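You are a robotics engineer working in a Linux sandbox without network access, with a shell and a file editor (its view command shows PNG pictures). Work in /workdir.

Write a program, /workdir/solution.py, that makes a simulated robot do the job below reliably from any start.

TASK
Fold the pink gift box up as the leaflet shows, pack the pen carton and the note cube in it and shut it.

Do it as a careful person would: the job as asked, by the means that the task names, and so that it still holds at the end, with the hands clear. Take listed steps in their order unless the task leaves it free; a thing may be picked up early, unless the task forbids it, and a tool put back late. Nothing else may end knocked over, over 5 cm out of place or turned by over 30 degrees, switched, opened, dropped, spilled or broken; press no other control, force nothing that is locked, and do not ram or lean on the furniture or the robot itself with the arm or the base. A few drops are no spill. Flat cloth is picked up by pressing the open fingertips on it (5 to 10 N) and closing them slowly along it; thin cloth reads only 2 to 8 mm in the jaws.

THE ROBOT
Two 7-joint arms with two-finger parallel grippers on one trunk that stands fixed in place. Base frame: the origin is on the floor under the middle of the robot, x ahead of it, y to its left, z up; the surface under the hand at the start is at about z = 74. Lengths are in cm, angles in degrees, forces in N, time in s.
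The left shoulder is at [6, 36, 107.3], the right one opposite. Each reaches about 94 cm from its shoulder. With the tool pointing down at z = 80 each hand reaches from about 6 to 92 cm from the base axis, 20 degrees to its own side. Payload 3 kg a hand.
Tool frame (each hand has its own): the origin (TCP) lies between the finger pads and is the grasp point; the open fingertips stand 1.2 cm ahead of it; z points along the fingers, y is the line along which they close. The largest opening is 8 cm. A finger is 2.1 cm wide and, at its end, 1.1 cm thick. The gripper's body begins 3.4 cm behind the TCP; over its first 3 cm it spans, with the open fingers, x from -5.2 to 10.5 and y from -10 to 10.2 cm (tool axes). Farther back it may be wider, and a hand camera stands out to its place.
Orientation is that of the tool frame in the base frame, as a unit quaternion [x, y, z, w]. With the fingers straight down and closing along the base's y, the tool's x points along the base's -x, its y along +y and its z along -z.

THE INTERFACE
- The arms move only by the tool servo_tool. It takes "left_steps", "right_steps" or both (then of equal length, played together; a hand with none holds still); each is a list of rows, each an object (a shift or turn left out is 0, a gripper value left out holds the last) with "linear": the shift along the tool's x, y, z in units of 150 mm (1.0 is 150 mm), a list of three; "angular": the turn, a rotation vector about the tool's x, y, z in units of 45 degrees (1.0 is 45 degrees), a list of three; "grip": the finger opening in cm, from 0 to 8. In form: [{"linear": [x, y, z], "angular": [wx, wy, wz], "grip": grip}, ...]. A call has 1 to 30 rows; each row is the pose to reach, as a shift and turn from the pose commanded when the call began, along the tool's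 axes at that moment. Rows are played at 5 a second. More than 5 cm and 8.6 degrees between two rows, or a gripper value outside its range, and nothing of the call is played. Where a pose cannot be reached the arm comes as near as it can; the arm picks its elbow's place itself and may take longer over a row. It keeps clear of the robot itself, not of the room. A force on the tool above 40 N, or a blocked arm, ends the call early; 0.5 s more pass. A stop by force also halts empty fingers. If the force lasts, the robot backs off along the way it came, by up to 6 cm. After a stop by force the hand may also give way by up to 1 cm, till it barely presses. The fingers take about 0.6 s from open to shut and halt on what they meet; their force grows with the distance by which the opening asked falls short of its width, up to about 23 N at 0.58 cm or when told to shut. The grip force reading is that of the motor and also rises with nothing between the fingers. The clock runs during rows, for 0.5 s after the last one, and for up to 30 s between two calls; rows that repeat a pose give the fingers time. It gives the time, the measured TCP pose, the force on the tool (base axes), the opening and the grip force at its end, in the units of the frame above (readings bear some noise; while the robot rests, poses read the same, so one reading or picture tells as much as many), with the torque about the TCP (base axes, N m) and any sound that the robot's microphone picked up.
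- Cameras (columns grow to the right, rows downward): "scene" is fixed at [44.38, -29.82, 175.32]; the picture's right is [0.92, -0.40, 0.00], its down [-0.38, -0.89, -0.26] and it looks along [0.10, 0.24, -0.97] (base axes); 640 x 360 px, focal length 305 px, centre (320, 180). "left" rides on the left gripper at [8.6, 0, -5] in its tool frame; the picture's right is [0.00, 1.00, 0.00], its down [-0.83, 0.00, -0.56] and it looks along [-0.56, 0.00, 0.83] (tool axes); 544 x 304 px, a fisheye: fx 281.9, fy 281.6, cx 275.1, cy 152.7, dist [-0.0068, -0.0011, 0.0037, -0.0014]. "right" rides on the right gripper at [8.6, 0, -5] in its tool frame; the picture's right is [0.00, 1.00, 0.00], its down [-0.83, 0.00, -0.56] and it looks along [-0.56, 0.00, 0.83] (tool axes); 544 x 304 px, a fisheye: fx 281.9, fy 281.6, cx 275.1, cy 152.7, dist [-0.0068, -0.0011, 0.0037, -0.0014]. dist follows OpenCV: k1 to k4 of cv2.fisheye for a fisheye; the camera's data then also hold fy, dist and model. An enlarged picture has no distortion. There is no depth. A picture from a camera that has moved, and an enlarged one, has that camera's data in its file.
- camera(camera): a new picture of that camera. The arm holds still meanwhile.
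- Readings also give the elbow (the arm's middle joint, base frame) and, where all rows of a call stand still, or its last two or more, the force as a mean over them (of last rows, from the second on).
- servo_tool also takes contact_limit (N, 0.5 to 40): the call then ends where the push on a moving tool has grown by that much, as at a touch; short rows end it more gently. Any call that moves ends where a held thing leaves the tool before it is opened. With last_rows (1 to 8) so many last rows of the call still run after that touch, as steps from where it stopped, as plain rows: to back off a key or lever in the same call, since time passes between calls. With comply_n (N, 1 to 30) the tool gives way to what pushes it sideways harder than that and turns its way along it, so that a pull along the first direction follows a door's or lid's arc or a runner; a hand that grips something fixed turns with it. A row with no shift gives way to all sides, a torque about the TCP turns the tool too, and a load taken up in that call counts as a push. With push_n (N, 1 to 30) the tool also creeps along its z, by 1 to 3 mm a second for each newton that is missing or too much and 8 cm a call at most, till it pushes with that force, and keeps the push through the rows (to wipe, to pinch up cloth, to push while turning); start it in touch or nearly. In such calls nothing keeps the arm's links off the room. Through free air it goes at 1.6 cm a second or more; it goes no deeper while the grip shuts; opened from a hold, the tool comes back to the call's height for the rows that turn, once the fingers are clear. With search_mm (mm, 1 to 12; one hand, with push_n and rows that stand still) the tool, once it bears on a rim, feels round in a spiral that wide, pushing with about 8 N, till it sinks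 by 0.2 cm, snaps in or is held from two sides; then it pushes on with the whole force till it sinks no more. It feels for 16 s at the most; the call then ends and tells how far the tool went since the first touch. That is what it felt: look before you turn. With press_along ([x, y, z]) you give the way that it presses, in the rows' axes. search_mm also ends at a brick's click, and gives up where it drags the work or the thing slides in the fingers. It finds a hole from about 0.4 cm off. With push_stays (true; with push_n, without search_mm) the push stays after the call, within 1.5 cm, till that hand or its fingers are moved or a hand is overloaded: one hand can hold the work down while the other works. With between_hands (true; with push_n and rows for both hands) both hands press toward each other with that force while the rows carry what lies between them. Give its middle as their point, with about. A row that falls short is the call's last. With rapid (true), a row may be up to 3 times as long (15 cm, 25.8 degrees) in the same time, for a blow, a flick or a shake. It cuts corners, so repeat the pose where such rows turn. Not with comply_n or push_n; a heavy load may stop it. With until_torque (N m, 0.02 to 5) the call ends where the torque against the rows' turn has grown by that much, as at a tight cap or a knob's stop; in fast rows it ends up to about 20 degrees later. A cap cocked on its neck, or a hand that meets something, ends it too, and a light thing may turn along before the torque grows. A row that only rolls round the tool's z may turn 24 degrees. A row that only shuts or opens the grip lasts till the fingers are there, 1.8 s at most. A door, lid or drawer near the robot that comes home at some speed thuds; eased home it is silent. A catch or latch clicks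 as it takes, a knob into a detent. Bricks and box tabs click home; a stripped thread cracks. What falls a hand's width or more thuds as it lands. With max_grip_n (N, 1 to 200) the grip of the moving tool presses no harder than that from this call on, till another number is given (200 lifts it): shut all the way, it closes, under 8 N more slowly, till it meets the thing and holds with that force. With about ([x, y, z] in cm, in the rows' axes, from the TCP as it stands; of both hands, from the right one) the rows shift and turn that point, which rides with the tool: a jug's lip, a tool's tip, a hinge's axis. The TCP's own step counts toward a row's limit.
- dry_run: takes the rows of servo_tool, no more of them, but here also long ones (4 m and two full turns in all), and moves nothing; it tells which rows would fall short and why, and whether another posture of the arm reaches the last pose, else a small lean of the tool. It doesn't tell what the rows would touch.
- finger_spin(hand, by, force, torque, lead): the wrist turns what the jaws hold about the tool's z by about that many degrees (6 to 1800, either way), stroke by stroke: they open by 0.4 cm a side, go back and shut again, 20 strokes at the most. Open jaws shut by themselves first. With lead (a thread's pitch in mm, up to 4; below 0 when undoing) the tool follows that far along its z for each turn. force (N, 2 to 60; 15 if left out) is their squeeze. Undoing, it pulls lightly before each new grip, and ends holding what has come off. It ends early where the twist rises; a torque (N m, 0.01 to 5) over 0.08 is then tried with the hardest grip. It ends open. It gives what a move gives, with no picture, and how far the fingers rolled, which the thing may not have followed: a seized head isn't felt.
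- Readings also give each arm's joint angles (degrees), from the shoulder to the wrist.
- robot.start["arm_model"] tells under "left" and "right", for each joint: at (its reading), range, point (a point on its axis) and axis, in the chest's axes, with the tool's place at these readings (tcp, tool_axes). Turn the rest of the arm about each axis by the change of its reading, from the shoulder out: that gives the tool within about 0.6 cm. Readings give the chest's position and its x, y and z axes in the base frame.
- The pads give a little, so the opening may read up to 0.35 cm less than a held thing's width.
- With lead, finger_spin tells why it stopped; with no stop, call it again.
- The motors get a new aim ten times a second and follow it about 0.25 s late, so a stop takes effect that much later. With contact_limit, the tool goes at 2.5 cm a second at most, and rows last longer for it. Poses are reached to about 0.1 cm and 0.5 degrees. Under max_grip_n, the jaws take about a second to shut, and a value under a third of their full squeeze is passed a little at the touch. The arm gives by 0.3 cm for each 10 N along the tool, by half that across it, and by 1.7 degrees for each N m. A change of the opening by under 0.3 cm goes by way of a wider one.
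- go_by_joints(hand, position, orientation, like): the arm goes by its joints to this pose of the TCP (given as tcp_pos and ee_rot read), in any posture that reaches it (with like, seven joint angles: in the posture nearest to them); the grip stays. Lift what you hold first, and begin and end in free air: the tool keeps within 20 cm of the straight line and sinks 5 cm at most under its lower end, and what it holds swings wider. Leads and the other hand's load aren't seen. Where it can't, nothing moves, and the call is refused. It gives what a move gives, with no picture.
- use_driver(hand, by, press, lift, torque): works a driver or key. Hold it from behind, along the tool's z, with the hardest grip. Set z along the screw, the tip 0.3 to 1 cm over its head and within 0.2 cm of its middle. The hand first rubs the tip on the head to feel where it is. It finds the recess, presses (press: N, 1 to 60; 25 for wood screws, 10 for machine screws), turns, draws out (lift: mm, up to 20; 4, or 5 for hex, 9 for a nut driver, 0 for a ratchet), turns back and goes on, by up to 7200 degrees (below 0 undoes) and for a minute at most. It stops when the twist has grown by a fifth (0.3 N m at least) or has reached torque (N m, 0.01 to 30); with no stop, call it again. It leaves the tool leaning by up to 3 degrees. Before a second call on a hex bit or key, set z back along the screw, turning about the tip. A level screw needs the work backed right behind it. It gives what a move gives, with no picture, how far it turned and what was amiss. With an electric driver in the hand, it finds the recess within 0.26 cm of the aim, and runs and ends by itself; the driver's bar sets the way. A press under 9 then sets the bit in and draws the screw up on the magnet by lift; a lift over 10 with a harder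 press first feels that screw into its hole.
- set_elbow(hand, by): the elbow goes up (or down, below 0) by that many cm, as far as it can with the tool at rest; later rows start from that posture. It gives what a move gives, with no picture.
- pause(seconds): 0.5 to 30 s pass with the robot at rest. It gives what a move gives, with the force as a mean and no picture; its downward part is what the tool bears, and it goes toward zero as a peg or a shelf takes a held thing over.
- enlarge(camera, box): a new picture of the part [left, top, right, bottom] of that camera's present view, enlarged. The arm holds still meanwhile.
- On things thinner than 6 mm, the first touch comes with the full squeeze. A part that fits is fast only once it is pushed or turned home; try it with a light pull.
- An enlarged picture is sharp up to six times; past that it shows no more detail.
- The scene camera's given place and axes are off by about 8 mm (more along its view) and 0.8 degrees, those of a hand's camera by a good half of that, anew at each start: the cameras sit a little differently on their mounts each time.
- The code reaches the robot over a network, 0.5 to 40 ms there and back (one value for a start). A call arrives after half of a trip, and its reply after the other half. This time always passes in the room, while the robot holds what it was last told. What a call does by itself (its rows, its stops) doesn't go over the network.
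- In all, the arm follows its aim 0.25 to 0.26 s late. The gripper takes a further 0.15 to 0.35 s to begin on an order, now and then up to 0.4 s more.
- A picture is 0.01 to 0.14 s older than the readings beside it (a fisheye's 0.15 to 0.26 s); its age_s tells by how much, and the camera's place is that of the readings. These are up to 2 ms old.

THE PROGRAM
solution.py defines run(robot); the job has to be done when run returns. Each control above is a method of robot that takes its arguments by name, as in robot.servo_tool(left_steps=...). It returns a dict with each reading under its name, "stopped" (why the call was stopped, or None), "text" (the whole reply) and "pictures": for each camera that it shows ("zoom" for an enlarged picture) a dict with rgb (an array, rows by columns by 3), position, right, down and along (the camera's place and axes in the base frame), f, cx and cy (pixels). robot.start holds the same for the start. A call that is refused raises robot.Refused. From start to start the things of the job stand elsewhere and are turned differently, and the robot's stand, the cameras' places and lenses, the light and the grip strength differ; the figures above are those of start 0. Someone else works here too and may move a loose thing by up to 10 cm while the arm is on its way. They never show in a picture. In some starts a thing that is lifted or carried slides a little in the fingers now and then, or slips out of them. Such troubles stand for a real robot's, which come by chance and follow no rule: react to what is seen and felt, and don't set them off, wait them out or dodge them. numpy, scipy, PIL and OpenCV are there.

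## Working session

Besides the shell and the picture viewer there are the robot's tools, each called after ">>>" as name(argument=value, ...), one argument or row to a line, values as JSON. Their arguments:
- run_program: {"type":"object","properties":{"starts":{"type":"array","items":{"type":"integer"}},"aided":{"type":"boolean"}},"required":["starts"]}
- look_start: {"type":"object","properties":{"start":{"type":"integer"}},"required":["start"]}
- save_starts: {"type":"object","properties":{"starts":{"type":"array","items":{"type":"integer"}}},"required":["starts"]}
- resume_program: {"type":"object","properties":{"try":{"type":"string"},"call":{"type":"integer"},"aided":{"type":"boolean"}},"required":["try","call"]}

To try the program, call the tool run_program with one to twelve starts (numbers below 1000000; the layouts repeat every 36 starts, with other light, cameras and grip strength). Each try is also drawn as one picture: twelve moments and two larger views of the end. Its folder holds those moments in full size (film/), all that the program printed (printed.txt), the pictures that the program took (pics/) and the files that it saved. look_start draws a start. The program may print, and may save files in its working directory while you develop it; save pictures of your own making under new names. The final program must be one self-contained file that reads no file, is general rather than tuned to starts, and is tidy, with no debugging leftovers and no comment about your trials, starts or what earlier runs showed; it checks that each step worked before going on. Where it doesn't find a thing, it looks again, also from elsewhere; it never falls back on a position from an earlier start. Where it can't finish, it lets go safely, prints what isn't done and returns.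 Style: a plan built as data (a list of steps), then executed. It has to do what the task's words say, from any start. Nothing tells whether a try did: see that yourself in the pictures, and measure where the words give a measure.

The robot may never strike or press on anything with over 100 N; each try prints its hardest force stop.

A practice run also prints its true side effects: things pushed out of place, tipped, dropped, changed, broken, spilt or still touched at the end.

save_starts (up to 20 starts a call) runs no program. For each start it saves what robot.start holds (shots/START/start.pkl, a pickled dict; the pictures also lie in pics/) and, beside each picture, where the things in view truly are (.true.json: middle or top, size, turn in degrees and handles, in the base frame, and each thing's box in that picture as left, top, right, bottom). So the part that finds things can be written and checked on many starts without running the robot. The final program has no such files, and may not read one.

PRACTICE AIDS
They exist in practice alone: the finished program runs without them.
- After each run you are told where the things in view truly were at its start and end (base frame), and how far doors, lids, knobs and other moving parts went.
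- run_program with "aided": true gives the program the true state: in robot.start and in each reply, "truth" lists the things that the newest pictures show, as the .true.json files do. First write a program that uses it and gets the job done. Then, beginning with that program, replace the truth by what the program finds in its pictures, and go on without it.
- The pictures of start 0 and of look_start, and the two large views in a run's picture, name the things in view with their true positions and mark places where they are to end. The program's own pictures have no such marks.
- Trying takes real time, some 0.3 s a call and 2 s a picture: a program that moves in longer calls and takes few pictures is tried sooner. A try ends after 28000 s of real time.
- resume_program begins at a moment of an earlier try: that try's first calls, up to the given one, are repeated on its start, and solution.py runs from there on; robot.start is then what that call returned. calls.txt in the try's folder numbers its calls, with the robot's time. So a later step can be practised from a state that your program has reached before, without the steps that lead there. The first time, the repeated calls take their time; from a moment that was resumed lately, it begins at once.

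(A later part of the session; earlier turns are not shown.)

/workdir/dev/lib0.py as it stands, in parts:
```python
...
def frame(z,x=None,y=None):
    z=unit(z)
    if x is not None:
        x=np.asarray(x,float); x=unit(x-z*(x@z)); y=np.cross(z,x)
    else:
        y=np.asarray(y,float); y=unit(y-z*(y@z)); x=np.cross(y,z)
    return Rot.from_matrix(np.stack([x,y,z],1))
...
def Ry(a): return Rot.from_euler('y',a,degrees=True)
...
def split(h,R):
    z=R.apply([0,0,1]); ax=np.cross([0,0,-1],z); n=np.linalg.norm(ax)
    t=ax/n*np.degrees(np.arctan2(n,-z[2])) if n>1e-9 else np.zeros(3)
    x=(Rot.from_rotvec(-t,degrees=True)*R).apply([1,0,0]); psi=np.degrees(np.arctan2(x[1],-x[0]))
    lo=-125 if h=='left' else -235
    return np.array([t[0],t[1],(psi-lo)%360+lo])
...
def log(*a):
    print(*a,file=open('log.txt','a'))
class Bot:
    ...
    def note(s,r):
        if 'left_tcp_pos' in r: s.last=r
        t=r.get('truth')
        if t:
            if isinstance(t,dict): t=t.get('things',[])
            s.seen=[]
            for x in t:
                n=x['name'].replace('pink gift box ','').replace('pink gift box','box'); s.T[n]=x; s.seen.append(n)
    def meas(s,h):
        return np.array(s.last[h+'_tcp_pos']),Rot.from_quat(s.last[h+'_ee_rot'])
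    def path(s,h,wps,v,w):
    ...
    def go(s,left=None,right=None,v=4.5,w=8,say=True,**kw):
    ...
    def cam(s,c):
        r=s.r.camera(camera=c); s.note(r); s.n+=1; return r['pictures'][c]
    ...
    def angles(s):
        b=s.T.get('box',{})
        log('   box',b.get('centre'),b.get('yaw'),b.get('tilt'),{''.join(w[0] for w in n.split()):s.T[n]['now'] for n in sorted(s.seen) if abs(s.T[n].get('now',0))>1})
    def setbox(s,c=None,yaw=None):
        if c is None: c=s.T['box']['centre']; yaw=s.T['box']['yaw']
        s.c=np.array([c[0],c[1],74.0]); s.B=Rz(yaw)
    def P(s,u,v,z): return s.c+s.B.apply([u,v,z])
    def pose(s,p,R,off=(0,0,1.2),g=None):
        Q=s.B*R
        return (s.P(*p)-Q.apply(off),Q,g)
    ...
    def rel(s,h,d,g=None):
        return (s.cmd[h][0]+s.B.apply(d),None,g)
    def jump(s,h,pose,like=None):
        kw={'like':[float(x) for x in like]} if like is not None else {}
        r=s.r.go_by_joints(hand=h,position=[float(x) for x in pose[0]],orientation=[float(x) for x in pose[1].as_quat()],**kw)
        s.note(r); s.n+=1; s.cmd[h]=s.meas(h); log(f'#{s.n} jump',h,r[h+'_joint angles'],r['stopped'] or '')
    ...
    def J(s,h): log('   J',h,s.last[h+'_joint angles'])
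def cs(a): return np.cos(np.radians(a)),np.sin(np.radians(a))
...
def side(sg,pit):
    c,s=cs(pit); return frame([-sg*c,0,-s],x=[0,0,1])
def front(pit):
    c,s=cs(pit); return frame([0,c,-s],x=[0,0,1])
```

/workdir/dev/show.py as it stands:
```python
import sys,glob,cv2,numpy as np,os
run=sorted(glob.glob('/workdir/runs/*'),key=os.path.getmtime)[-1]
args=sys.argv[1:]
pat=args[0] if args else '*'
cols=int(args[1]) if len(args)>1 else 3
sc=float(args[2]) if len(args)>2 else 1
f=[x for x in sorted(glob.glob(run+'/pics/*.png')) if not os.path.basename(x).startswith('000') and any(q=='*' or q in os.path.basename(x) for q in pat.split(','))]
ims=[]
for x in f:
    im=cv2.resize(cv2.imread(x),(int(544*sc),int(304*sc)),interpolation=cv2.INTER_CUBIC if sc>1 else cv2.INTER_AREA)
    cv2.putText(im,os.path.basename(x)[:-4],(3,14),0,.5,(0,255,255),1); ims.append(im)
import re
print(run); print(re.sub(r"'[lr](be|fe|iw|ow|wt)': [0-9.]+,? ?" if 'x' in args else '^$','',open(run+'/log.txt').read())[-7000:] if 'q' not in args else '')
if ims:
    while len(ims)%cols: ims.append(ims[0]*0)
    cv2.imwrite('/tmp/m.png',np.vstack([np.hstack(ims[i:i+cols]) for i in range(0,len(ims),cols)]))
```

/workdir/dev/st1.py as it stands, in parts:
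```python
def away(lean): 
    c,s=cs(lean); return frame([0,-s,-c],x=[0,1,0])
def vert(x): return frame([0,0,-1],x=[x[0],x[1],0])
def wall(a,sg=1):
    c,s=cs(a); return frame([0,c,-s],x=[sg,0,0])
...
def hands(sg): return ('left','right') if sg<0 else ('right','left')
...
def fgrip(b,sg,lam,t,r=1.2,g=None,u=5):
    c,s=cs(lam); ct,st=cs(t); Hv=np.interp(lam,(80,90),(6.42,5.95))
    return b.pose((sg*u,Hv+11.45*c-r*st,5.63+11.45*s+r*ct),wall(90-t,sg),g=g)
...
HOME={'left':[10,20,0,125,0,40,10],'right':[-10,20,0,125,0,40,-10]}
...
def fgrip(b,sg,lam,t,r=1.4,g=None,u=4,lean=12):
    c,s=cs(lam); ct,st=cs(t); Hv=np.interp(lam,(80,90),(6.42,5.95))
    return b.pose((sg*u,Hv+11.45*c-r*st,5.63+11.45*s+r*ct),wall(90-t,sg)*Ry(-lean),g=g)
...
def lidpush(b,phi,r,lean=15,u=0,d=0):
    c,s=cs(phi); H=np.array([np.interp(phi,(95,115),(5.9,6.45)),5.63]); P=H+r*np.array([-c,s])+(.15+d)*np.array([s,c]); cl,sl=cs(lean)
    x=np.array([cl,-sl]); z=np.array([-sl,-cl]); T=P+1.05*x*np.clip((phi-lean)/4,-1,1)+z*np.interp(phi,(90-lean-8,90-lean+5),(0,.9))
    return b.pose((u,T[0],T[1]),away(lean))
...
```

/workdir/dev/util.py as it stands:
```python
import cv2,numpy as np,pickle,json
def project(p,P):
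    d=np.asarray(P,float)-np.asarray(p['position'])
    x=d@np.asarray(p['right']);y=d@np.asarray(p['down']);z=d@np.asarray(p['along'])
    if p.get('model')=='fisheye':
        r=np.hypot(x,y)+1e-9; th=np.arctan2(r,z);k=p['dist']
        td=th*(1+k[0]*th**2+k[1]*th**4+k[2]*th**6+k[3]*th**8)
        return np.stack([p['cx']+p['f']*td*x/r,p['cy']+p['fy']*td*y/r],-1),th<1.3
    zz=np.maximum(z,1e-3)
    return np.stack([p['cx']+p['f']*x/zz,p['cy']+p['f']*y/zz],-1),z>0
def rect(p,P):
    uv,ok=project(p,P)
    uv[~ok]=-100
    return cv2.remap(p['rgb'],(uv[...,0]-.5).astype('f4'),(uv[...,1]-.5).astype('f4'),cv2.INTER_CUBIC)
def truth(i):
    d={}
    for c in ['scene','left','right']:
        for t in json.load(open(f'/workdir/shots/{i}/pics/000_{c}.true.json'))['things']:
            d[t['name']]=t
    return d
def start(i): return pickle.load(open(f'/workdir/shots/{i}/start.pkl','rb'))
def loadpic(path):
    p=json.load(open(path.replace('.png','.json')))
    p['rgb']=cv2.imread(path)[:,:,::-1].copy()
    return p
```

>>> resume_program(
  try="047_start8",
  call=196,
  aided=true,
)

```text
start 8: the program ran to its end; ended at 502 s after 20 calls; force stops 0; side effects: desk set flap is still touched; picture: runs/048_start8/film.png
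truly, at the start (base frame, cm): pink gift box middle [44.5, 6.1, 74.1], turned -93.0 degrees; pen carton middle [66.5, 27.7, 74.8], turned -132.0 degrees; pink gift box inside top [44.9, 6.1, 74.3], turned -93.0 degrees; note cube middle [40.2, -30.6, 75.2], turned 105.0 degrees; pink gift box right back ear middle [52.4, -6.4, 74.1], turned to 0.0 degrees (shut 90.0, open 0.0); pink gift box right inner wall middle [43.6, -12.6, 74.1], turned to 0.0 degrees (shut 90.0, open 0.0); pink gift box right lid wing middle [61.3, -5.5, 74.1], turned to 0.0 degrees (shut 90.0, open 0.0); pink gift box right wall top middle [43.7, -9.6, 74.1], turned to 0.0 degrees (shut 90.0, open 0.0); pink gift box right outer wall middle [43.9, -6.5, 74.1], turned to -0.0 degrees (shut 90.0, open 0.0); pink gift box left inner wall middle [45.5, 24.8, 74.1], turned to 0.0 degrees (shut 90.0, open 0.0); pink gift box left back ear middle [53.6, 17.8, 74.1], turned to 0.0 degrees (shut 90.0, open 0.0); pink gift box left wall top middle [45.3, 21.8, 74.1], turned to 0.0 degrees (shut 90.0, open 0.0); pink gift box back wall middle [53.2, 5.7, 74.1], turned to -0.0 degrees (shut 90.0, open 0.0); pink gift box left lid wing middle [62.3, 15.9, 74.1], turned to 0.0 degrees (shut 90.0, open 0.0); pink gift box left outer wall middle [45.2, 18.7, 74.1], turned to -0.0 degrees (shut 90.0, open 0.0); pink gift box lid middle [61.7, 5.3, 74.1], turned to -0.0 degrees (shut 90.0, open 0.0)
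truly, at the end (base frame, cm): pink gift box middle [47.5, 2.0, 74.1], turned -90.0 degrees; pen carton middle [49.0, 2.2, 75.1], turned -89.0 degrees; pink gift box inside top [47.9, 2.0, 74.3], turned -90.0 degrees; note cube middle [44.6, 2.3, 76.4], turned 90.0 degrees; pink gift box tuck flap middle [41.0, 2.0, 83.6], turned to 56.7 degrees (shut 90.0, open 0.0); pink gift box lid middle [48.2, 2.0, 82.2], turned to 61.8 degrees (shut 90.0, open 0.0); pink gift box front wall middle [41.6, 2.0, 76.9], turned to 88.7 degrees (shut 90.0, open 0.0); pink gift box left lid wing middle [47.2, 10.3, 80.6], turned to 101.2 degrees (shut 90.0, open 0.0); pink gift box back wall middle [53.4, 2.0, 76.9], turned to 91.3 degrees (shut 90.0, open 0.0); pink gift box right lid wing middle [47.1, -6.5, 80.5], turned to 96.8 degrees (shut 90.0, open 0.0); pink gift box left wall top middle [47.6, 11.5, 79.7], turned to 82.4 degrees (shut 90.0, open 0.0); pink gift box right wall top middle [47.5, -7.5, 79.7], turned to 80.4 degrees (shut 90.0, open 0.0); pink gift box right inner wall middle [47.5, -7.2, 77.1], turned to 98.7 degrees (shut 90.0, open 0.0); pink gift box left inner wall middle [47.6, 11.1, 77.0], turned to 96.8 degrees (shut 90.0, open 0.0); pink gift box right outer wall middle [47.5, -7.9, 76.9], turned to 89.6 degrees (shut 90.0, open 0.0); pink gift box left outer wall middle [47.6, 11.8, 76.9], turned to 89.5 degrees (shut 90.0, open 0.0)
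truly, parts that move: pink gift box right back ear turns from 90 (shut) to 0 (open) degrees: 0 at the start, 0 to 89.5 on the way, 89.5 at the end; pink gift box right inner wall turns from 90 (shut) to 0 (open) degrees: 0 at the start, 0 to 98.7 on the way, 98.7 at the end; pink gift box right lid wing turns from 90 (shut) to 0 (open) degrees: 0 at the start, 0 to 96.8 on the way, 96.8 at the end; pink gift box right wall top turns from 90 (shut) to 0 (open) degrees: 0 at the start, 0 to 80.6 on the way, 80.4 at the end; pink gift box right outer wall turns from 90 (shut) to 0 (open) degrees: -0 at the start, -0 to 89.6 on the way, 89.6 at the end; pink gift box left inner wall turns from 90 (shut) to 0 (open) degrees: 0 at the start, 0 to 96.9 on the way, 96.8 at the end; pink gift box left back ear turns from 90 (shut) to 0 (open) degrees: 0 at the start, 0 to 89.5 on the way, 89.5 at the end; pink gift box left wall top turns from 90 (shut) to 0 (open) degrees: 0 at the start, 0 to 82.4 on the way, 82.4 at the end
```

```bash
cd /workdir; python3 dev/show.py '*' 3 .8 x
```

```text
/workdir/runs/048_start8
#1 r tip=[  0.14 -13.09  10.84] e=0.22 F=[ 0.7  1.2 -1.1] g=3.97
   box [49.8, 2.0, 74.1] -91.0 0 {'bw': 91.4, 'fw': 88.3, 'llw': 101.6, 'l': 39.5, 'rlw': 96.8, 'tf': 54.3}
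#3 l tip=[-0.08  2.92  8.23] e=0.14 F=[0.3 2.2 3.3] g=0.0
   box [49.8, 2.0, 74.1] -91.0 0 {'bw': 91.4, 'fw': 88.3, 'llw': 101.6, 'l': 51.2, 'rlw': 96.8, 'tf': 54.3}
#4 r tip=[ 0.01 -8.65 10.59] e=0.17 F=[-0.1 -2.  -0.3] g=3.97
   box [49.8, 2.0, 74.1] -91.0 0 {'bw': 91.4, 'fw': 88.3, 'llw': 101.6, 'l': 49.7, 'rlw': 96.8, 'tf': 59.6}
#5 r tip=[ 0.03 -6.65  9.77] e=0.17 F=[ 0.5 -2.8 -0.3] g=3.96
   box [49.8, 2.0, 74.1] -91.0 0 {'bw': 91.4, 'fw': 88.3, 'llw': 101.6, 'l': 48.4, 'rlw': 96.8, 'tf': 87.8}
#6 r tip=[ 0.1  -5.55  9.36] e=0.27 F=[-1.1 -5.   0.5] g=3.93
   box [49.8, 2.0, 74.1] -91.0 0 {'bw': 91.4, 'fw': 88.3, 'llw': 101.6, 'l': 47.8, 'rlw': 96.8, 'tf': 104.0}
#7 r tip=[ 0.1  -5.16  9.32] e=0.28 F=[-0.4 -4.7 -0.3] g=3.97
   box [49.8, 2.0, 74.1] -91.0 0 {'bw': 91.4, 'fw': 88.3, 'llw': 101.6, 'l': 47.2, 'rlw': 96.8, 'tf': 110.4}
#9 l tip=[-0.09  2.7   7.92] e=0.41 F=[-1.   1.9 11.7] g=0.0 r tip=[-0.01 -5.54  7.95] e=0.19 F=[ 0.5 -3.5 -1.8] g=3.98
   box [49.8, 2.0, 74.1] -91.0 0 {'bw': 91.4, 'fw': 88.3, 'llw': 101.6, 'l': 55.7, 'rlw': 96.8, 'tf': 113.4}
#10 l tip=[-0.11  2.    7.42] e=0.47 F=[0.  6.6 8. ] g=0.0 r tip=[-0.04 -6.03  6.77] e=0.18 F=[ 0.6 -3.4 -1.2] g=3.98
   box [49.5, 2.0, 74.1] -90.0 0 {'bw': 91.4, 'fw': 88.3, 'llw': 101.6, 'l': 63.6, 'rlw': 96.8, 'tf': 114.8}
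#12 r tip=[ 0.04 -9.93  9.94] e=0.17 F=[0.  0.  0.3] g=4.01
   box [49.4, 2.0, 74.1] -90.0 0 {'bw': 91.4, 'fw': 88.2, 'llw': 101.6, 'l': 68.0, 'rlw': 96.8, 'tf': 64.1}
#13 l tip=[-0.09 -0.    6.77] e=0.10 F=[-0.1  1.4  4.4] g=0.0
   box [47.9, 2.1, 74.1] -90.0 0 {'bw': 91.4, 'fw': 88.2, 'llw': 101.6, 'l': 72.8, 'rlw': 96.8, 'tf': 63.7}
#14 l tip=[-0.12 -0.08  6.42] e=0.23 F=[-1.7 -1.7  8.7] g=0.0
   box [47.9, 2.1, 74.1] -90.0 0 {'bw': 91.4, 'fw': 88.2, 'llw': 101.6, 'l': 80.1, 'rlw': 96.8, 'tf': 63.7}
#15 l tip=[-0.08 -0.12  6.23] e=0.45 F=[-3.4 -3.6 14.4] g=0.0
   box [47.9, 2.0, 74.1] -90.0 0 {'bw': 91.4, 'fw': 88.4, 'llw': 101.2, 'l': 84.2, 'rlw': 96.8, 'tf': 54.8}
#16 l tip=[-0.06 -0.08  6.18] e=0.74 F=[-6.8 -7.8 25. ] g=0.0
   box [47.9, 2.0, 74.1] -90.0 0 {'bw': 91.3, 'fw': 88.7, 'llw': 101.2, 'l': 85.1, 'rlw': 96.8, 'tf': 49.0}
   box [47.9, 2.0, 74.1] -90.0 0 {'bw': 91.3, 'fw': 88.7, 'llw': 101.2, 'l': 85.3, 'rlw': 96.8, 'tf': 47.3}
#17 l tip=[-0.08 -0.13 13.42] e=0.09 F=[0.1 0.6 0.5] g=0.0
   box [47.5, 2.0, 74.1] -90.0 0 {'bw': 91.3, 'fw': 88.7, 'llw': 101.2, 'l': 61.8, 'rlw': 96.8, 'tf': 56.7}
   box [47.5, 2.0, 74.1] -90.0 0 {'bw': 91.3, 'fw': 88.7, 'llw': 101.2, 'l': 61.8, 'rlw': 96.8, 'tf': 56.7}
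```

View /tmp/m.png

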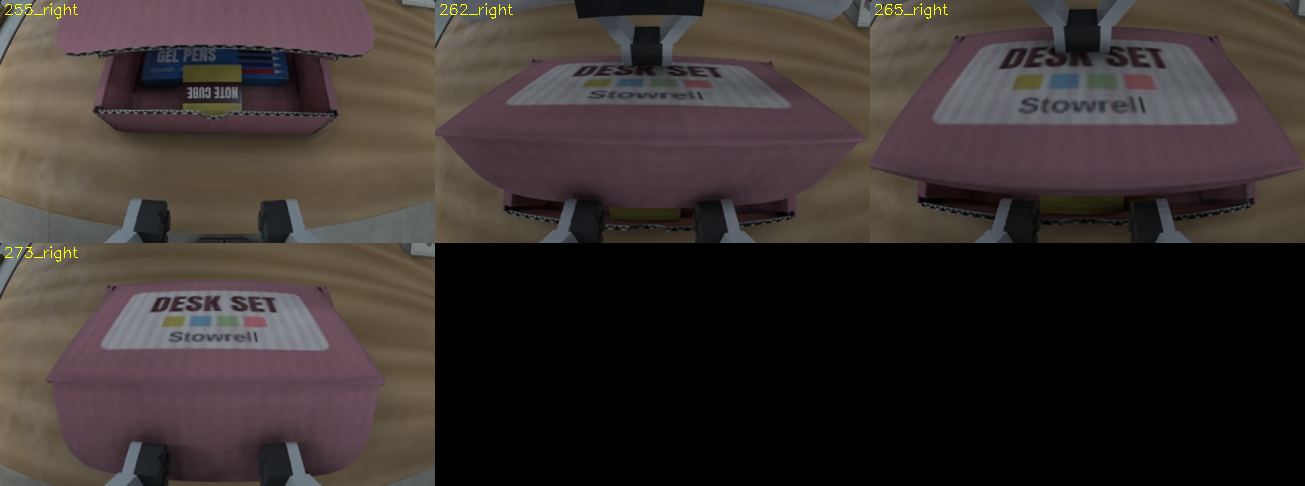

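```bash
cd /workdir; cat dev/st1.py - <<'E' | dev/mk.sh
def run(robot):
    b=Bot(robot); b.setbox([49.5,2.0,0],-90); F='right'; B='left'; S=front(35)
    f=lambda v,z: b.pose((0,v,z+.4),S)
    for seg in (((16,-5.8,6.2),(12,-5.9,6.0)),):
        b.go(right=[f(*x[1:]) for x in seg]+[(None,)],left=[lidpush(b,x[0],5) for x in seg],v=2); b.angles()
    b.go(**{F:[f(-6.5,5.5),(None,)]},v=1); b.cam(F); b.angles()
    for a in (6,0,-4,-7):
        b.go(**{B:[lidpush(b,a,5+(6-a)*.2),(None,)]},v=.3); b.angles()
    b.note(b.r.pause(seconds=3)); b.angles()
    b.go(**{B:[b.rel(B,(0,0,8))]},v=1); b.cam(F); b.angles()
    b.note(b.r.pause(seconds=5)); b.angles()
E
```

```text
(no output)
```

>>> resume_program(
  try="048_start8",
  call=206,
  aided=true,
)

```text
start 8: the program ran to its end; ended at 490 s after 6 calls; force stops 1, the hardest at 42 N; side effects: desk set lid is still touched; desk set flap is still touched; picture: runs/049_start8/film.png
truly, at the start (base frame, cm): pink gift box middle [44.5, 6.1, 74.1], turned -93.0 degrees; pen carton middle [66.5, 27.7, 74.8], turned -132.0 degrees; pink gift box inside top [44.9, 6.1, 74.3], turned -93.0 degrees; note cube middle [40.2, -30.6, 75.2], turned 105.0 degrees; pink gift box right back ear middle [52.4, -6.4, 74.1], turned to 0.0 degrees (shut 90.0, open 0.0); pink gift box right inner wall middle [43.6, -12.6, 74.1], turned to 0.0 degrees (shut 90.0, open 0.0); pink gift box right lid wing middle [61.3, -5.5, 74.1], turned to 0.0 degrees (shut 90.0, open 0.0); pink gift box right wall top middle [43.7, -9.6, 74.1], turned to 0.0 degrees (shut 90.0, open 0.0); pink gift box right outer wall middle [43.9, -6.5, 74.1], turned to -0.0 degrees (shut 90.0, open 0.0); pink gift box left inner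 wall middle [45.5, 24.8, 74.1], turned to 0.0 degrees (shut 90.0, open 0.0); pink gift box left back ear middle [53.6, 17.8, 74.1], turned to 0.0 degrees (shut 90.0, open 0.0); pink gift box left wall top middle [45.3, 21.8, 74.1], turned to 0.0 degrees (shut 90.0, open 0.0); pink gift box back wall middle [53.2, 5.7, 74.1], turned to -0.0 degrees (shut 90.0, open 0.0); pink gift box left lid wing middle [62.3, 15.9, 74.1], turned to 0.0 degrees (shut 90.0, open 0.0); pink gift box left outer wall middle [45.2, 18.7, 74.1], turned to -0.0 degrees (shut 90.0, open 0.0); pink gift box lid middle [61.7, 5.3, 74.1], turned to -0.0 degrees (shut 90.0, open 0.0)
truly, at the end (base frame, cm): pink gift box middle [48.2, 1.9, 74.1], turned -90.0 degrees; note cube middle [45.3, 2.1, 76.4], turned 90.0 degrees; pink gift box lid middle [48.4, 1.9, 81.0], turned to 75.2 degrees (shut 90.0, open 0.0); pink gift box tuck flap middle [42.9, 1.8, 79.9], turned to 105.0 degrees (shut 90.0, open 0.0); pink gift box front wall middle [42.3, 1.8, 76.9], turned to 88.9 degrees (shut 90.0, open 0.0); pink gift box back wall middle [54.1, 1.9, 76.9], turned to 91.4 degrees (shut 90.0, open 0.0); pink gift box left lid wing middle [47.8, 10.2, 79.1], turned to 101.4 degrees (shut 90.0, open 0.0); pink gift box right lid wing middle [47.9, -6.6, 79.1], turned to 96.8 degrees (shut 90.0, open 0.0); pink gift box left wall top middle [48.2, 11.4, 79.7], turned to 82.3 degrees (shut 90.0, open 0.0); pink gift box right wall top middle [48.3, -7.7, 79.7], turned to 80.4 degrees (shut 90.0, open 0.0); pink gift box left inner wall middle [48.2, 11.0, 77.0], turned to 96.8 degrees (shut 90.0, open 0.0); pink gift box right inner wall middle [48.3, -7.3, 77.1], turned to 98.7 degrees (shut 90.0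, open 0.0); pink gift box left front ear middle [44.8, 11.3, 76.8], turned to 89.5 degrees (shut 90.0, open 0.0); pink gift box right front ear middle [44.9, -7.7, 76.8], turned to 89.5 degrees (shut 90.0, open 0.0); pink gift box left outer wall middle [48.2, 11.7, 76.9], turned to 89.5 degrees (shut 90.0, open 0.0); pink gift box right outer wall middle [48.3, -8.0, 76.9], turned to 89.6 degrees (shut 90.0, open 0.0)
truly, parts that move: pink gift box right back ear turns from 90 (shut) to 0 (open) degrees: 0 at the start, 0 to 0 on the way, 0 at the end; pink gift box right inner wall turns from 90 (shut) to 0 (open) degrees: 0 at the start, 0 to 98.7 on the way, 98.7 at the end; pink gift box right lid wing turns from 90 (shut) to 0 (open) degrees: 0 at the start, 0 to 96.8 on the way, 96.8 at the end; pink gift box right wall top turns from 90 (shut) to 0 (open) degrees: 0 at the start, 0 to 80.4 on the way, 80.4 at the end; pink gift box right outer wall turns from 90 (shut) to 0 (open) degrees: -0 at the start, -0 to 89.6 on the way, 89.6 at the end; pink gift box left inner wall turns from 90 (shut) to 0 (open) degrees: 0 at the start, 0 to 96.9 on the way, 96.8 at the end; pink gift box left back ear turns from 90 (shut) to 0 (open) degrees: 0 at the start, 0 to 0 on the way, 0 at the end; pink gift box left wall top turns from 90 (shut) to 0 (open) degrees: 0 at the start, 0 to 82.3 on the way, 82.3 at the end
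```

```bash
cd /workdir; python3 dev/show.py '*' 3 .8 x
```

```text
/workdir/runs/049_start8
#1 l tip=[-0.08  0.61  7.18] e=0.38 F=[ 0.5 12.  10.9] g=0.0 r tip=[-0.12 -6.59  6.48] e=0.70 F=[ -0.5 -17.7   1.1] g=4.0
   box [48.5, 2.0, 74.1] -90.0 0 {'bw': 91.4, 'fw': 88.2, 'llw': 101.5, 'l': 70.7, 'rlw': 96.8, 'tf': 116.7}
#2 r tip=[-0.12 -6.82  6.13] e=0.41 F=[-1.6 -9.4  5. ] g=4.0
   box [48.5, 2.0, 74.1] -90.0 0 {'bw': 91.4, 'fw': 88.5, 'llw': 101.5, 'l': 72.9, 'rlw': 96.8, 'tf': 112.7}
#4 l tip=[-0.08  0.4   6.92] e=0.58 F=[-3.2 14.1 14.7] g=0.0
   box [48.5, 2.0, 74.1] -90.0 0 {'bw': 91.4, 'fw': 88.5, 'llw': 101.5, 'l': 74.1, 'rlw': 96.8, 'tf': 112.7}
#5 l tip=[ 0.01 -0.39  6.81] e=1.18 F=[-3.1 20.8 22.2] g=0.0
   box [48.4, 2.0, 74.1] -90.0 0 {'bw': 91.4, 'fw': 88.8, 'llw': 101.5, 'l': 77.2, 'rlw': 96.8, 'tf': 116.7}
#6 l tip=[ 0.12 -0.81  6.97] e=0.00 F=[ 0.9 -0.5  1. ] g=0.99 stopped in row 4 (left hand): the force on the tool passed its limit at 42 N (the readings are from after the 
```

View /tmp/m.png

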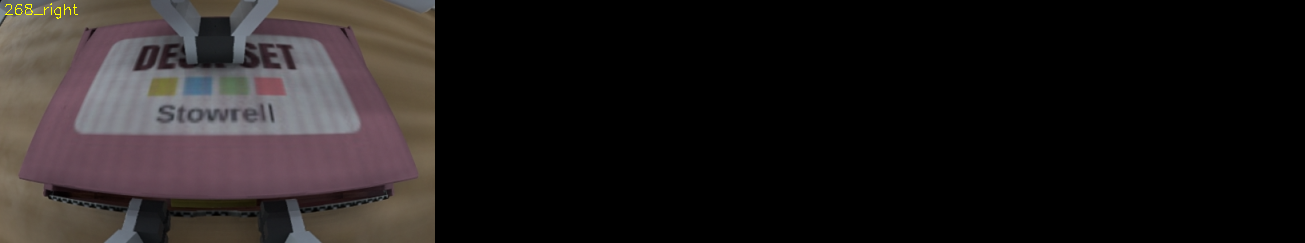

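```bash
cd /workdir; cat dev/st1.py - <<'E' | dev/mk.sh
def run(robot):
    b=Bot(robot); b.setbox([48.5,2.0,0],-90); F='right'; B='left'; S=front(35)
    b.go(**{F:[b.rel(F,(0,-3,.6)),(None,)]},v=1); b.cam(F); b.angles()
    for a in range(4):
        b.go(**{B:[b.rel(B,(0,0,-.4)),(None,)]},v=.3); b.angles()
        if b.last['left_contact_force'][2]>20: break
    b.note(b.r.pause(seconds=3)); b.cam(F); b.angles()
    b.go(**{B:[b.rel(B,(0,0,8))]},v=1); b.cam(F); b.angles()
    b.note(b.r.pause(seconds=5)); b.angles()
E
```

```text
(no output)
```

>>> resume_program(
  try="049_start8",
  call=208,
  aided=true,
)

```text
start 8: the program ran to its end; ended at 501 s after 9 calls; force stops 0; side effects: none; picture: runs/050_start8/film.png
truly, at the start (base frame, cm): pink gift box middle [44.5, 6.1, 74.1], turned -93.0 degrees; pen carton middle [66.5, 27.7, 74.8], turned -132.0 degrees; pink gift box inside top [44.9, 6.1, 74.3], turned -93.0 degrees; note cube middle [40.2, -30.6, 75.2], turned 105.0 degrees; pink gift box right back ear middle [52.4, -6.4, 74.1], turned to 0.0 degrees (shut 90.0, open 0.0); pink gift box right inner wall middle [43.6, -12.6, 74.1], turned to 0.0 degrees (shut 90.0, open 0.0); pink gift box right lid wing middle [61.3, -5.5, 74.1], turned to 0.0 degrees (shut 90.0, open 0.0); pink gift box right wall top middle [43.7, -9.6, 74.1], turned to 0.0 degrees (shut 90.0, open 0.0); pink gift box right outer wall middle [43.9, -6.5, 74.1], turned to -0.0 degrees (shut 90.0, open 0.0); pink gift box left inner wall middle [45.5, 24.8, 74.1], turned to 0.0 degrees (shut 90.0, open 0.0); pink gift box left back ear middle [53.6, 17.8, 74.1], turned to 0.0 degrees (shut 90.0, open 0.0); pink gift box left wall top middle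 [45.3, 21.8, 74.1], turned to 0.0 degrees (shut 90.0, open 0.0); pink gift box back wall middle [53.2, 5.7, 74.1], turned to -0.0 degrees (shut 90.0, open 0.0); pink gift box left lid wing middle [62.3, 15.9, 74.1], turned to 0.0 degrees (shut 90.0, open 0.0); pink gift box left outer wall middle [45.2, 18.7, 74.1], turned to -0.0 degrees (shut 90.0, open 0.0); pink gift box lid middle [61.7, 5.3, 74.1], turned to -0.0 degrees (shut 90.0, open 0.0)
truly, at the end (base frame, cm): pink gift box middle [48.3, 1.9, 74.1], turned -90.0 degrees; pink gift box tuck flap middle [42.7, 1.9, 79.1], turned to 97.7 degrees (shut 90.0, open 0.0); pink gift box front wall middle [42.3, 1.9, 76.9], turned to 88.5 degrees (shut 90.0, open 0.0); pink gift box lid middle [48.4, 1.9, 80.6], turned to 79.5 degrees (shut 90.0, open 0.0); pink gift box left front ear middle [44.9, 11.4, 76.8], turned to 89.5 degrees (shut 90.0, open 0.0); pink gift box right front ear middle [44.9, -7.6, 76.8], turned to 89.5 degrees (shut 90.0, open 0.0); pink gift box left lid wing middle [47.9, 10.2, 78.6], turned to 101.5 degrees (shut 90.0, open 0.0); pink gift box right lid wing middle [47.9, -6.6, 78.6], turned to 96.8 degrees (shut 90.0, open 0.0); pink gift box back wall middle [54.1, 1.9, 76.9], turned to 91.4 degrees (shut 90.0, open 0.0); pink gift box left wall top middle [48.2, 11.4, 79.7], turned to 82.3 degrees (shut 90.0, open 0.0); pink gift box right wall top middle [48.3, -7.6, 79.7], turned to 80.4 degrees (shut 90.0, open 0.0); pink gift box left inner wall middle [48.2, 11.0, 77.0], turned to 96.8 degrees (shut 90.0, open 0.0); pink gift box right inner wall middle [48.3, -7.3, 77.1], turned to 98.7 degrees (shut 90.0, open 0.0); pink gift box left outer wall middle [48.2, 11.7, 76.9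], turned to 89.5 degrees (shut 90.0, open 0.0); pink gift box right outer wall middle [48.3, -8.0, 76.9], turned to 89.6 degrees (shut 90.0, open 0.0); leaflet middle [88.9, -6.8, 87.3], turned -88.0 degrees
truly, parts that move: pink gift box right back ear turns from 90 (shut) to 0 (open) degrees: 0 at the start, 0 to 0 on the way, 0 at the end; pink gift box right inner wall turns from 90 (shut) to 0 (open) degrees: 0 at the start, 0 to 98.7 on the way, 98.7 at the end; pink gift box right lid wing turns from 90 (shut) to 0 (open) degrees: 0 at the start, 0 to 96.8 on the way, 96.8 at the end; pink gift box right wall top turns from 90 (shut) to 0 (open) degrees: 0 at the start, 0 to 80.4 on the way, 80.4 at the end; pink gift box right outer wall turns from 90 (shut) to 0 (open) degrees: -0 at the start, -0 to 89.6 on the way, 89.6 at the end; pink gift box left inner wall turns from 90 (shut) to 0 (open) degrees: 0 at the start, 0 to 96.8 on the way, 96.8 at the end; pink gift box left back ear turns from 90 (shut) to 0 (open) degrees: 0 at the start, 0 to 0 on the way, 0 at the end; pink gift box left wall top turns from 90 (shut) to 0 (open) degrees: 0 at the start, 0 to 82.3 on the way, 82.3 at the end
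```

```bash
cd /workdir; python3 dev/show.py '*' 3 .8 x
```

```text
/workdir/runs/050_start8
#1 r tip=[-0.04 -8.42  6.6 ] e=0.43 F=[-0.7 -0.3 -0.2] g=3.97
   box [48.3, 1.9, 74.1] -90.0 0 {'bw': 91.4, 'fw': 88.5, 'llw': 101.5, 'l': 77.5, 'rlw': 96.8, 'tf': 98.8}
#3 l tip=[-0.04  1.06  6.61] e=0.36 F=[-3.3 -2.2 14.7] g=0.0
   box [48.3, 1.9, 74.1] -90.0 0 {'bw': 91.4, 'fw': 88.5, 'llw': 101.5, 'l': 79.4, 'rlw': 96.8, 'tf': 97.8}
#4 l tip=[-0.03  1.06  6.59] e=0.52 F=[-6.3 -3.  22.5] g=0.0
   box [48.3, 1.9, 74.1] -90.0 0 {'bw': 91.4, 'fw': 88.5, 'llw': 101.5, 'l': 79.4, 'rlw': 96.8, 'tf': 97.8}
   box [48.3, 1.9, 74.1] -90.0 0 {'bw': 91.4, 'fw': 88.5, 'llw': 101.5, 'l': 79.6, 'rlw': 96.8, 'tf': 97.6}
#6 l tip=[ 0.08  1.07 13.78] e=0.58 F=[ 0.4  0.2 -0.3] g=0.0
   box [48.3, 1.9, 74.1] -90.0 0 {'bw': 91.4, 'fw': 88.5, 'llw': 101.5, 'l': 79.5, 'rlw': 96.8, 'tf': 97.7}
   box [48.3, 1.9, 74.1] -90.0 0 {'bw': 91.4, 'fw': 88.5, 'llw': 101.5, 'l': 79.5, 'rlw': 96.8, 'tf': 97.7}
```

View /tmp/m.png

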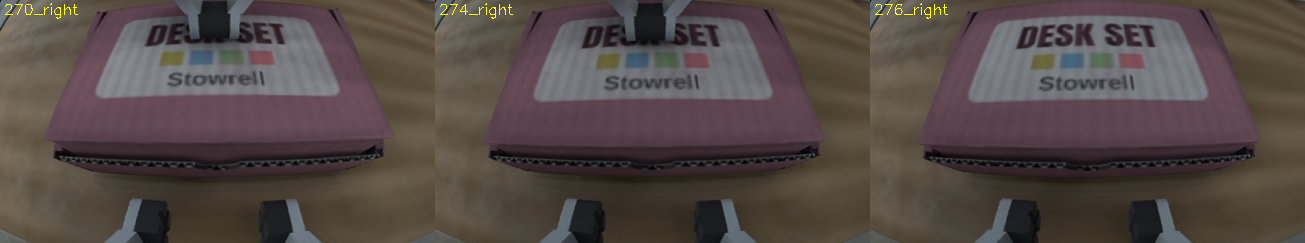

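```bash
cd /workdir
python3 - <<'E'
import sys; sys.path.insert(0,'dev')
from util import *
ims=[]
for i in range(36):
    p=start(i)['pictures']['scene']; T=truth(i)
    X,Y=np.meshgrid(np.linspace(110,20,150),np.linspace(75,-75,250),indexing='ij')
    im=rect(p,np.stack([X,Y,X*0+74],-1)).copy()
    b=T['pink gift box']; cv2.putText(im,f"{i} {b['yaw']:.0f}",(2,12),0,.45,(255,255,0),1)
    ims.append(im)
cv2.imwrite('/tmp/m.png',np.vstack([np.hstack(ims[i:i+6]) for i in range(0,36,6)])[:,:,::-1])
E
```

```text
(no output)
```

View /tmp/m.png

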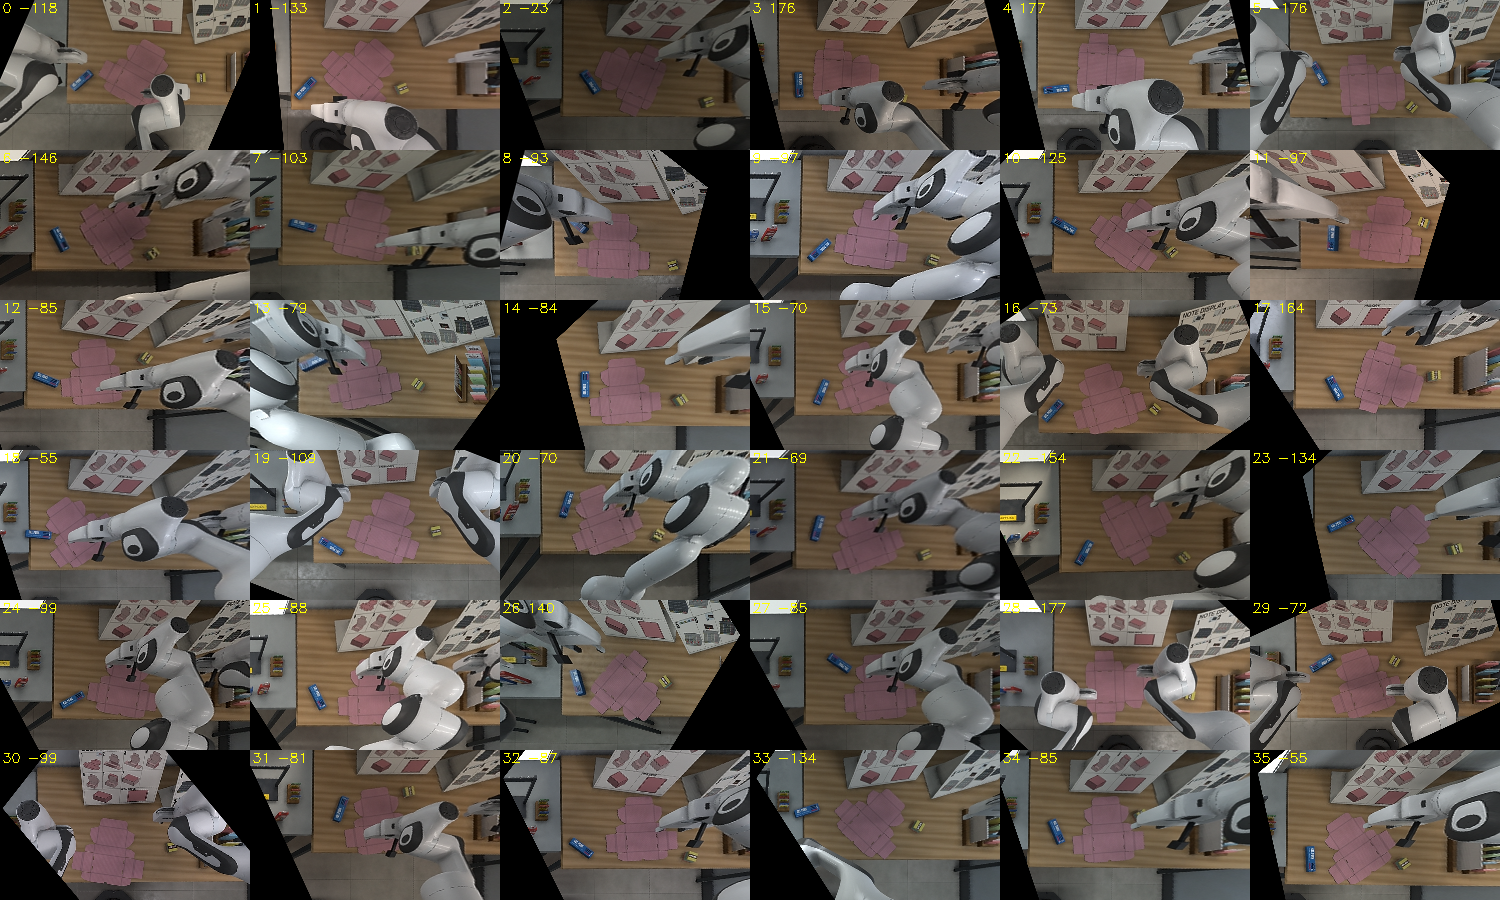

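```bash
cd /workdir; cat >> dev/st1.py <<'E'
def sync(b,*hs):
    for h in hs: b.cmd[h]=b.meas(h)
def flap2(b,sg=-1):
    W,A=hands(sg); f=lambda *a,**k: fgrip(b,sg,*a,u=2.5,lean=7,**k)
    b.go(**{W:[b.pose((sg*12,6.3,28),vert((sg,0)),g=5),f(87,0,r=7,g=5),(None,)]}); sync(b,W); b.go(**{W:[f(87,0)]}); b.J(W)
    b.go(**{W:[f(87,0,g=0)]*6}); b.cam('scene'); b.angles()
    for seg in (((80,0),(72,0),(64,0),(56,2)),((48,4),(40,7),(32,10)),((26,13),(20,16),(14,19))):
        b.go(**{W:[f(*x) for x in seg]+[(None,)]}); b.angles()
    b.J(W); b.note(b.r.pause(seconds=1))
    b.go(**{W:[f(28,18),f(42,16),f(54,15),f(54,15,g=4),(None,),(None,),f(54,15,r=9)]},v=2); b.cam(W); b.angles()
def pick(b,h,name,psi0,z,g0,sym,lean=0):
    t=b.T[name]; c=t['centre']; a=t['yaw']
    Rs=[frame([0,0,-1],x=[*cs(a+k*sym),0]) for k in range(360//sym)]
    R=min(Rs,key=lambda R:abs(split(h,R)[2]-psi0))*Ry(-lean); P=lambda zz:(np.array([c[0],c[1],74+zz])-R.apply([0,0,1.2]),R)
    b.go(**{h:[(*P(14),g0),P(4),(None,)]},say=False); sync(b,h); b.go(**{h:[P(z)]+[(*P(z),0)]*5}); b.go(**{h:[P(12)]},v=3)
def pack(b):
    R=vert((-1,0)); h='left'
    pick(b,h,'pen carton',90,.9,7,180)
    b.go(left=[b.pose((-24,-6,16),R),b.pose((0,-5,12),R),b.pose((0,-2.2,8),R),(None,)],v=3); sync(b,h); b.J(h)
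    b.go(left=[b.pose((0,-2.1,3.7),R),(None,)],v=.7); b.cam('scene'); b.angles(); log(b.T['pen carton'])
    b.go(left=[(None,None,4.7)]*4+[b.pose((0,-2.1,6.5),R),b.pose((0,-6,14),R)],v=1.5); b.cam(h); b.angles(); log(b.T['pen carton'])
    b.go(left=[b.pose((-28,-6,18),R)],say=False)
    h='right'; pick(b,h,'note cube',0,1.4,7.6,90,12); R=D*Ry(-12)
    b.go(right=[b.pose((22,-4,14),R),b.pose((0,-2,10),R),b.pose((0,2.7,6),R),(None,)],v=3); sync(b,h); b.go(right=[b.pose((0,2.9,2),R),(None,)],v=.7); b.angles()
    b.go(right=[(None,None,6.5)]*4+[b.pose((0,1.8,7),R),b.pose((0,-6,12),R)],v=3); b.cam(h); b.angles(); log(b.T['note cube'])
def close2(b,F='right',B='left'):
    S=front(35); f=lambda v,z,g=None: b.pose((0,v,z),S,g=g)
    b.go(**{F:[f(-12,8,4),f(-8,6.4),(None,)]},v=2); sync(b,F); b.go(**{F:[f(-6.2,5.7)]}); b.J(F)
    p=lidpush(b,136,11.45,d=1)
    b.go(**{B:[(p[0]+[0,0,9],p[1],0),p,(None,)]}); sync(b,B); b.J(B); b.cam('scene'); b.angles()
    for seg in (((128,11.45),(120,11.45),(110,11.45),(100,11.45),(90,11.45)),((80,11.45),(72,11),(66,9.5),(60,8)),((55,7),(50,6.3),(46,6))):
        b.go(**{B:[lidpush(b,*x) for x in seg]+[(None,)]},v=1); b.angles()
    b.go(**{F:[f(-7.5,6.1),f(-12,7),f(-13,10.3)]},v=2)
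    b.go(**{B:[lidpush(b,38,6),lidpush(b,31,6),(None,)]},v=.5); b.cam(F); b.angles()
    for seg in (((-10,10.3),(-8.5,10.1)),((-7.5,9.7),(-6.5,9.3)),((-5.9,9),(-5.4,8.9))):
        b.go(**{F:[f(*x) for x in seg]+[(None,)]},v=.6); b.angles()
    for seg in (((27,-5.5,8.2),(23,-5.6,7.4)),((19,-5.8,6.7),(15,-5.85,6.1))):
        b.go(**{F:[f(*x[1:]) for x in seg]+[(None,)],B:[lidpush(b,x[0],6) for x in seg]},v=2); b.angles()
    b.cam(F)
    b.go(**{F:[b.rel(F,(0,-3,0)),(None,)]},v=1); b.cam(F); b.angles()
    for a in range(6):
        b.go(**{B:[b.rel(B,(0,0,-.5)),(None,)]},v=.3); b.angles()
        if b.last[B+'_contact_force'][2]>18: break
    b.note(b.r.pause(seconds=3)); b.angles()
    b.go(**{B:[b.rel(B,(0,0,8))]},v=1); b.cam(F); b.angles()
    b.note(b.r.pause(seconds=10)); b.cam('scene'); b.angles()
E
cat dev/st1.py - <<'E' | dev/mk.sh
def run(robot):
    b=Bot(robot); b.setbox([43.4,9.8,0],-91); sg=-1; W,A=hands(sg); S=side(sg,35)
    b.go(left=[b.pose((sg*6.9,5,13),S,g=5)]*3+[b.pose((sg*16,5,16),S),b.pose((-28,6,24),side(-1,70)),b.pose((-30,4,26),D)],v=2); b.jump('left',b.pose((-32,4,26),D),HOME['left'])
    p=b.B.inv().apply(b.cmd['right'][0]-b.c); R=b.B.inv()*b.cmd['right'][1]; log(p)
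    b.setbox([50,2,0],-90); b.go(right=[b.pose(p+[0,0,.1],R,off=(0,0,0)),b.pose(p+[0,0,-.3],R,off=(0,0,0))],v=1.5); b.cam('scene'); b.angles(); b.setbox()
    flap2(b)
    b.go(left=[b.pose((-28,4,24),vert((-1,0)))])
    b.go(right=[b.rel('right',(0,0,0),g=4)]*4+[b.rel('right',(.5,-.3,7)),b.pose((6,-13,16),vert((1,0))),b.pose((30,-8,20),D)],v=3); b.jump('right',b.pose((32,0,22),D),HOME['right']); b.cam('scene'); b.angles(); b.setbox()
    pack(b); b.setbox()
    b.go(right=[b.pose((0,-16,14),R0:=D),b.pose((2,-18,14),vert((1,0))),b.pose((0,-16,12),front(35))],v=3,say=False)
    b.go(left=[b.pose((-22,12,28),vert((-1,.5)),g=0)],say=False)
    close2(b)
E
```

```text
(no output)
```

>>> resume_program(
  try="040_start8",
  call=141,
  aided=true,
)

```text
start 8: the program ran to its end; ended at 457 s after 51 calls; force stops 1, the hardest at 40 N; side effects: desk set lid is still touched; desk set flap is still touched; picture: runs/051_start8/film.png
truly, at the start (base frame, cm): pink gift box middle [44.5, 6.1, 74.1], turned -93.0 degrees; pen carton middle [66.5, 27.7, 74.8], turned -132.0 degrees; pink gift box inside top [44.9, 6.1, 74.3], turned -93.0 degrees; note cube middle [40.2, -30.6, 75.2], turned 105.0 degrees; pink gift box right back ear middle [52.4, -6.4, 74.1], turned to 0.0 degrees (shut 90.0, open 0.0); pink gift box right inner wall middle [43.6, -12.6, 74.1], turned to 0.0 degrees (shut 90.0, open 0.0); pink gift box right lid wing middle [61.3, -5.5, 74.1], turned to 0.0 degrees (shut 90.0, open 0.0); pink gift box right wall top middle [43.7, -9.6, 74.1], turned to 0.0 degrees (shut 90.0, open 0.0); pink gift box right outer wall middle [43.9, -6.5, 74.1], turned to -0.0 degrees (shut 90.0, open 0.0); pink gift box left inner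 wall middle [45.5, 24.8, 74.1], turned to 0.0 degrees (shut 90.0, open 0.0); pink gift box left back ear middle [53.6, 17.8, 74.1], turned to 0.0 degrees (shut 90.0, open 0.0); pink gift box left wall top middle [45.3, 21.8, 74.1], turned to 0.0 degrees (shut 90.0, open 0.0); pink gift box back wall middle [53.2, 5.7, 74.1], turned to -0.0 degrees (shut 90.0, open 0.0); pink gift box left lid wing middle [62.3, 15.9, 74.1], turned to 0.0 degrees (shut 90.0, open 0.0); pink gift box left outer wall middle [45.2, 18.7, 74.1], turned to -0.0 degrees (shut 90.0, open 0.0); pink gift box lid middle [61.7, 5.3, 74.1], turned to -0.0 degrees (shut 90.0, open 0.0)
truly, at the end (base frame, cm): pink gift box middle [48.7, 2.4, 74.1], turned -89.0 degrees; pen carton middle [47.0, 2.3, 75.1], turned -89.0 degrees; pink gift box inside top [49.1, 2.4, 74.3], turned -89.0 degrees; note cube middle [51.9, 2.6, 75.5], turned 91.0 degrees; pink gift box lid middle [50.1, 2.4, 83.4], turned to 47.9 degrees (shut 90.0, open 0.0); pink gift box front wall middle [42.7, 2.3, 76.9], turned to 87.3 degrees (shut 90.0, open 0.0); pink gift box tuck flap middle [43.7, 2.3, 85.9], turned to 69.8 degrees (shut 90.0, open 0.0); pink gift box back wall middle [54.6, 2.5, 76.9], turned to 91.4 degrees (shut 90.0, open 0.0); pink gift box right lid wing middle [48.9, -6.1, 82.0], turned to 96.8 degrees (shut 90.0, open 0.0); pink gift box left lid wing middle [48.6, 11.2, 82.0], turned to 87.7 degrees (shut 90.0, open 0.0); pink gift box right wall top middle [48.9, -7.1, 79.7], turned to 78.0 degrees (shut 90.0, open 0.0); pink gift box right front ear middle [45.5, -7.2, 76.9], turned to 89.5 degrees (shut 90.0, open 0.0); pink gift box left front ear middle [45.1, 11.9, 76.9], turned to 89.5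 degrees (shut 90.0, open 0.0); pink gift box left wall top middle [48.6, 11.9, 79.7], turned to 81.1 degrees (shut 90.0, open 0.0); pink gift box right inner wall middle [48.9, -6.7, 77.1], turned to 101.1 degrees (shut 90.0, open 0.0); pink gift box right back ear middle [52.1, -7.0, 76.7], turned to 89.5 degrees (shut 90.0, open 0.0)
truly, parts that move: pink gift box right back ear turns from 90 (shut) to 0 (open) degrees: 0 at the start, -4.4 to 129.7 on the way, 89.5 at the end; pink gift box right inner wall turns from 90 (shut) to 0 (open) degrees: 0 at the start, 0 to 109.5 on the way, 101.1 at the end; pink gift box right lid wing turns from 90 (shut) to 0 (open) degrees: 0 at the start, 0 to 172 on the way, 96.8 at the end; pink gift box right wall top turns from 90 (shut) to 0 (open) degrees: 0 at the start, -0.4 to 89.4 on the way, 78 at the end; pink gift box right outer wall turns from 90 (shut) to 0 (open) degrees: -0 at the start, -0 to 90.4 on the way, 89.6 at the end; pink gift box left inner wall turns from 90 (shut) to 0 (open) degrees: 0 at the start, 0 to 107.8 on the way, 98.1 at the end; pink gift box left back ear turns from 90 (shut) to 0 (open) degrees: 0 at the start, -2.6 to 105.9 on the way, 89.5 at the end; pink gift box left wall top turns from 90 (shut) to 0 (open) degrees: 0 at the start, 0 to 97.5 on the way, 81.1 at the end
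```

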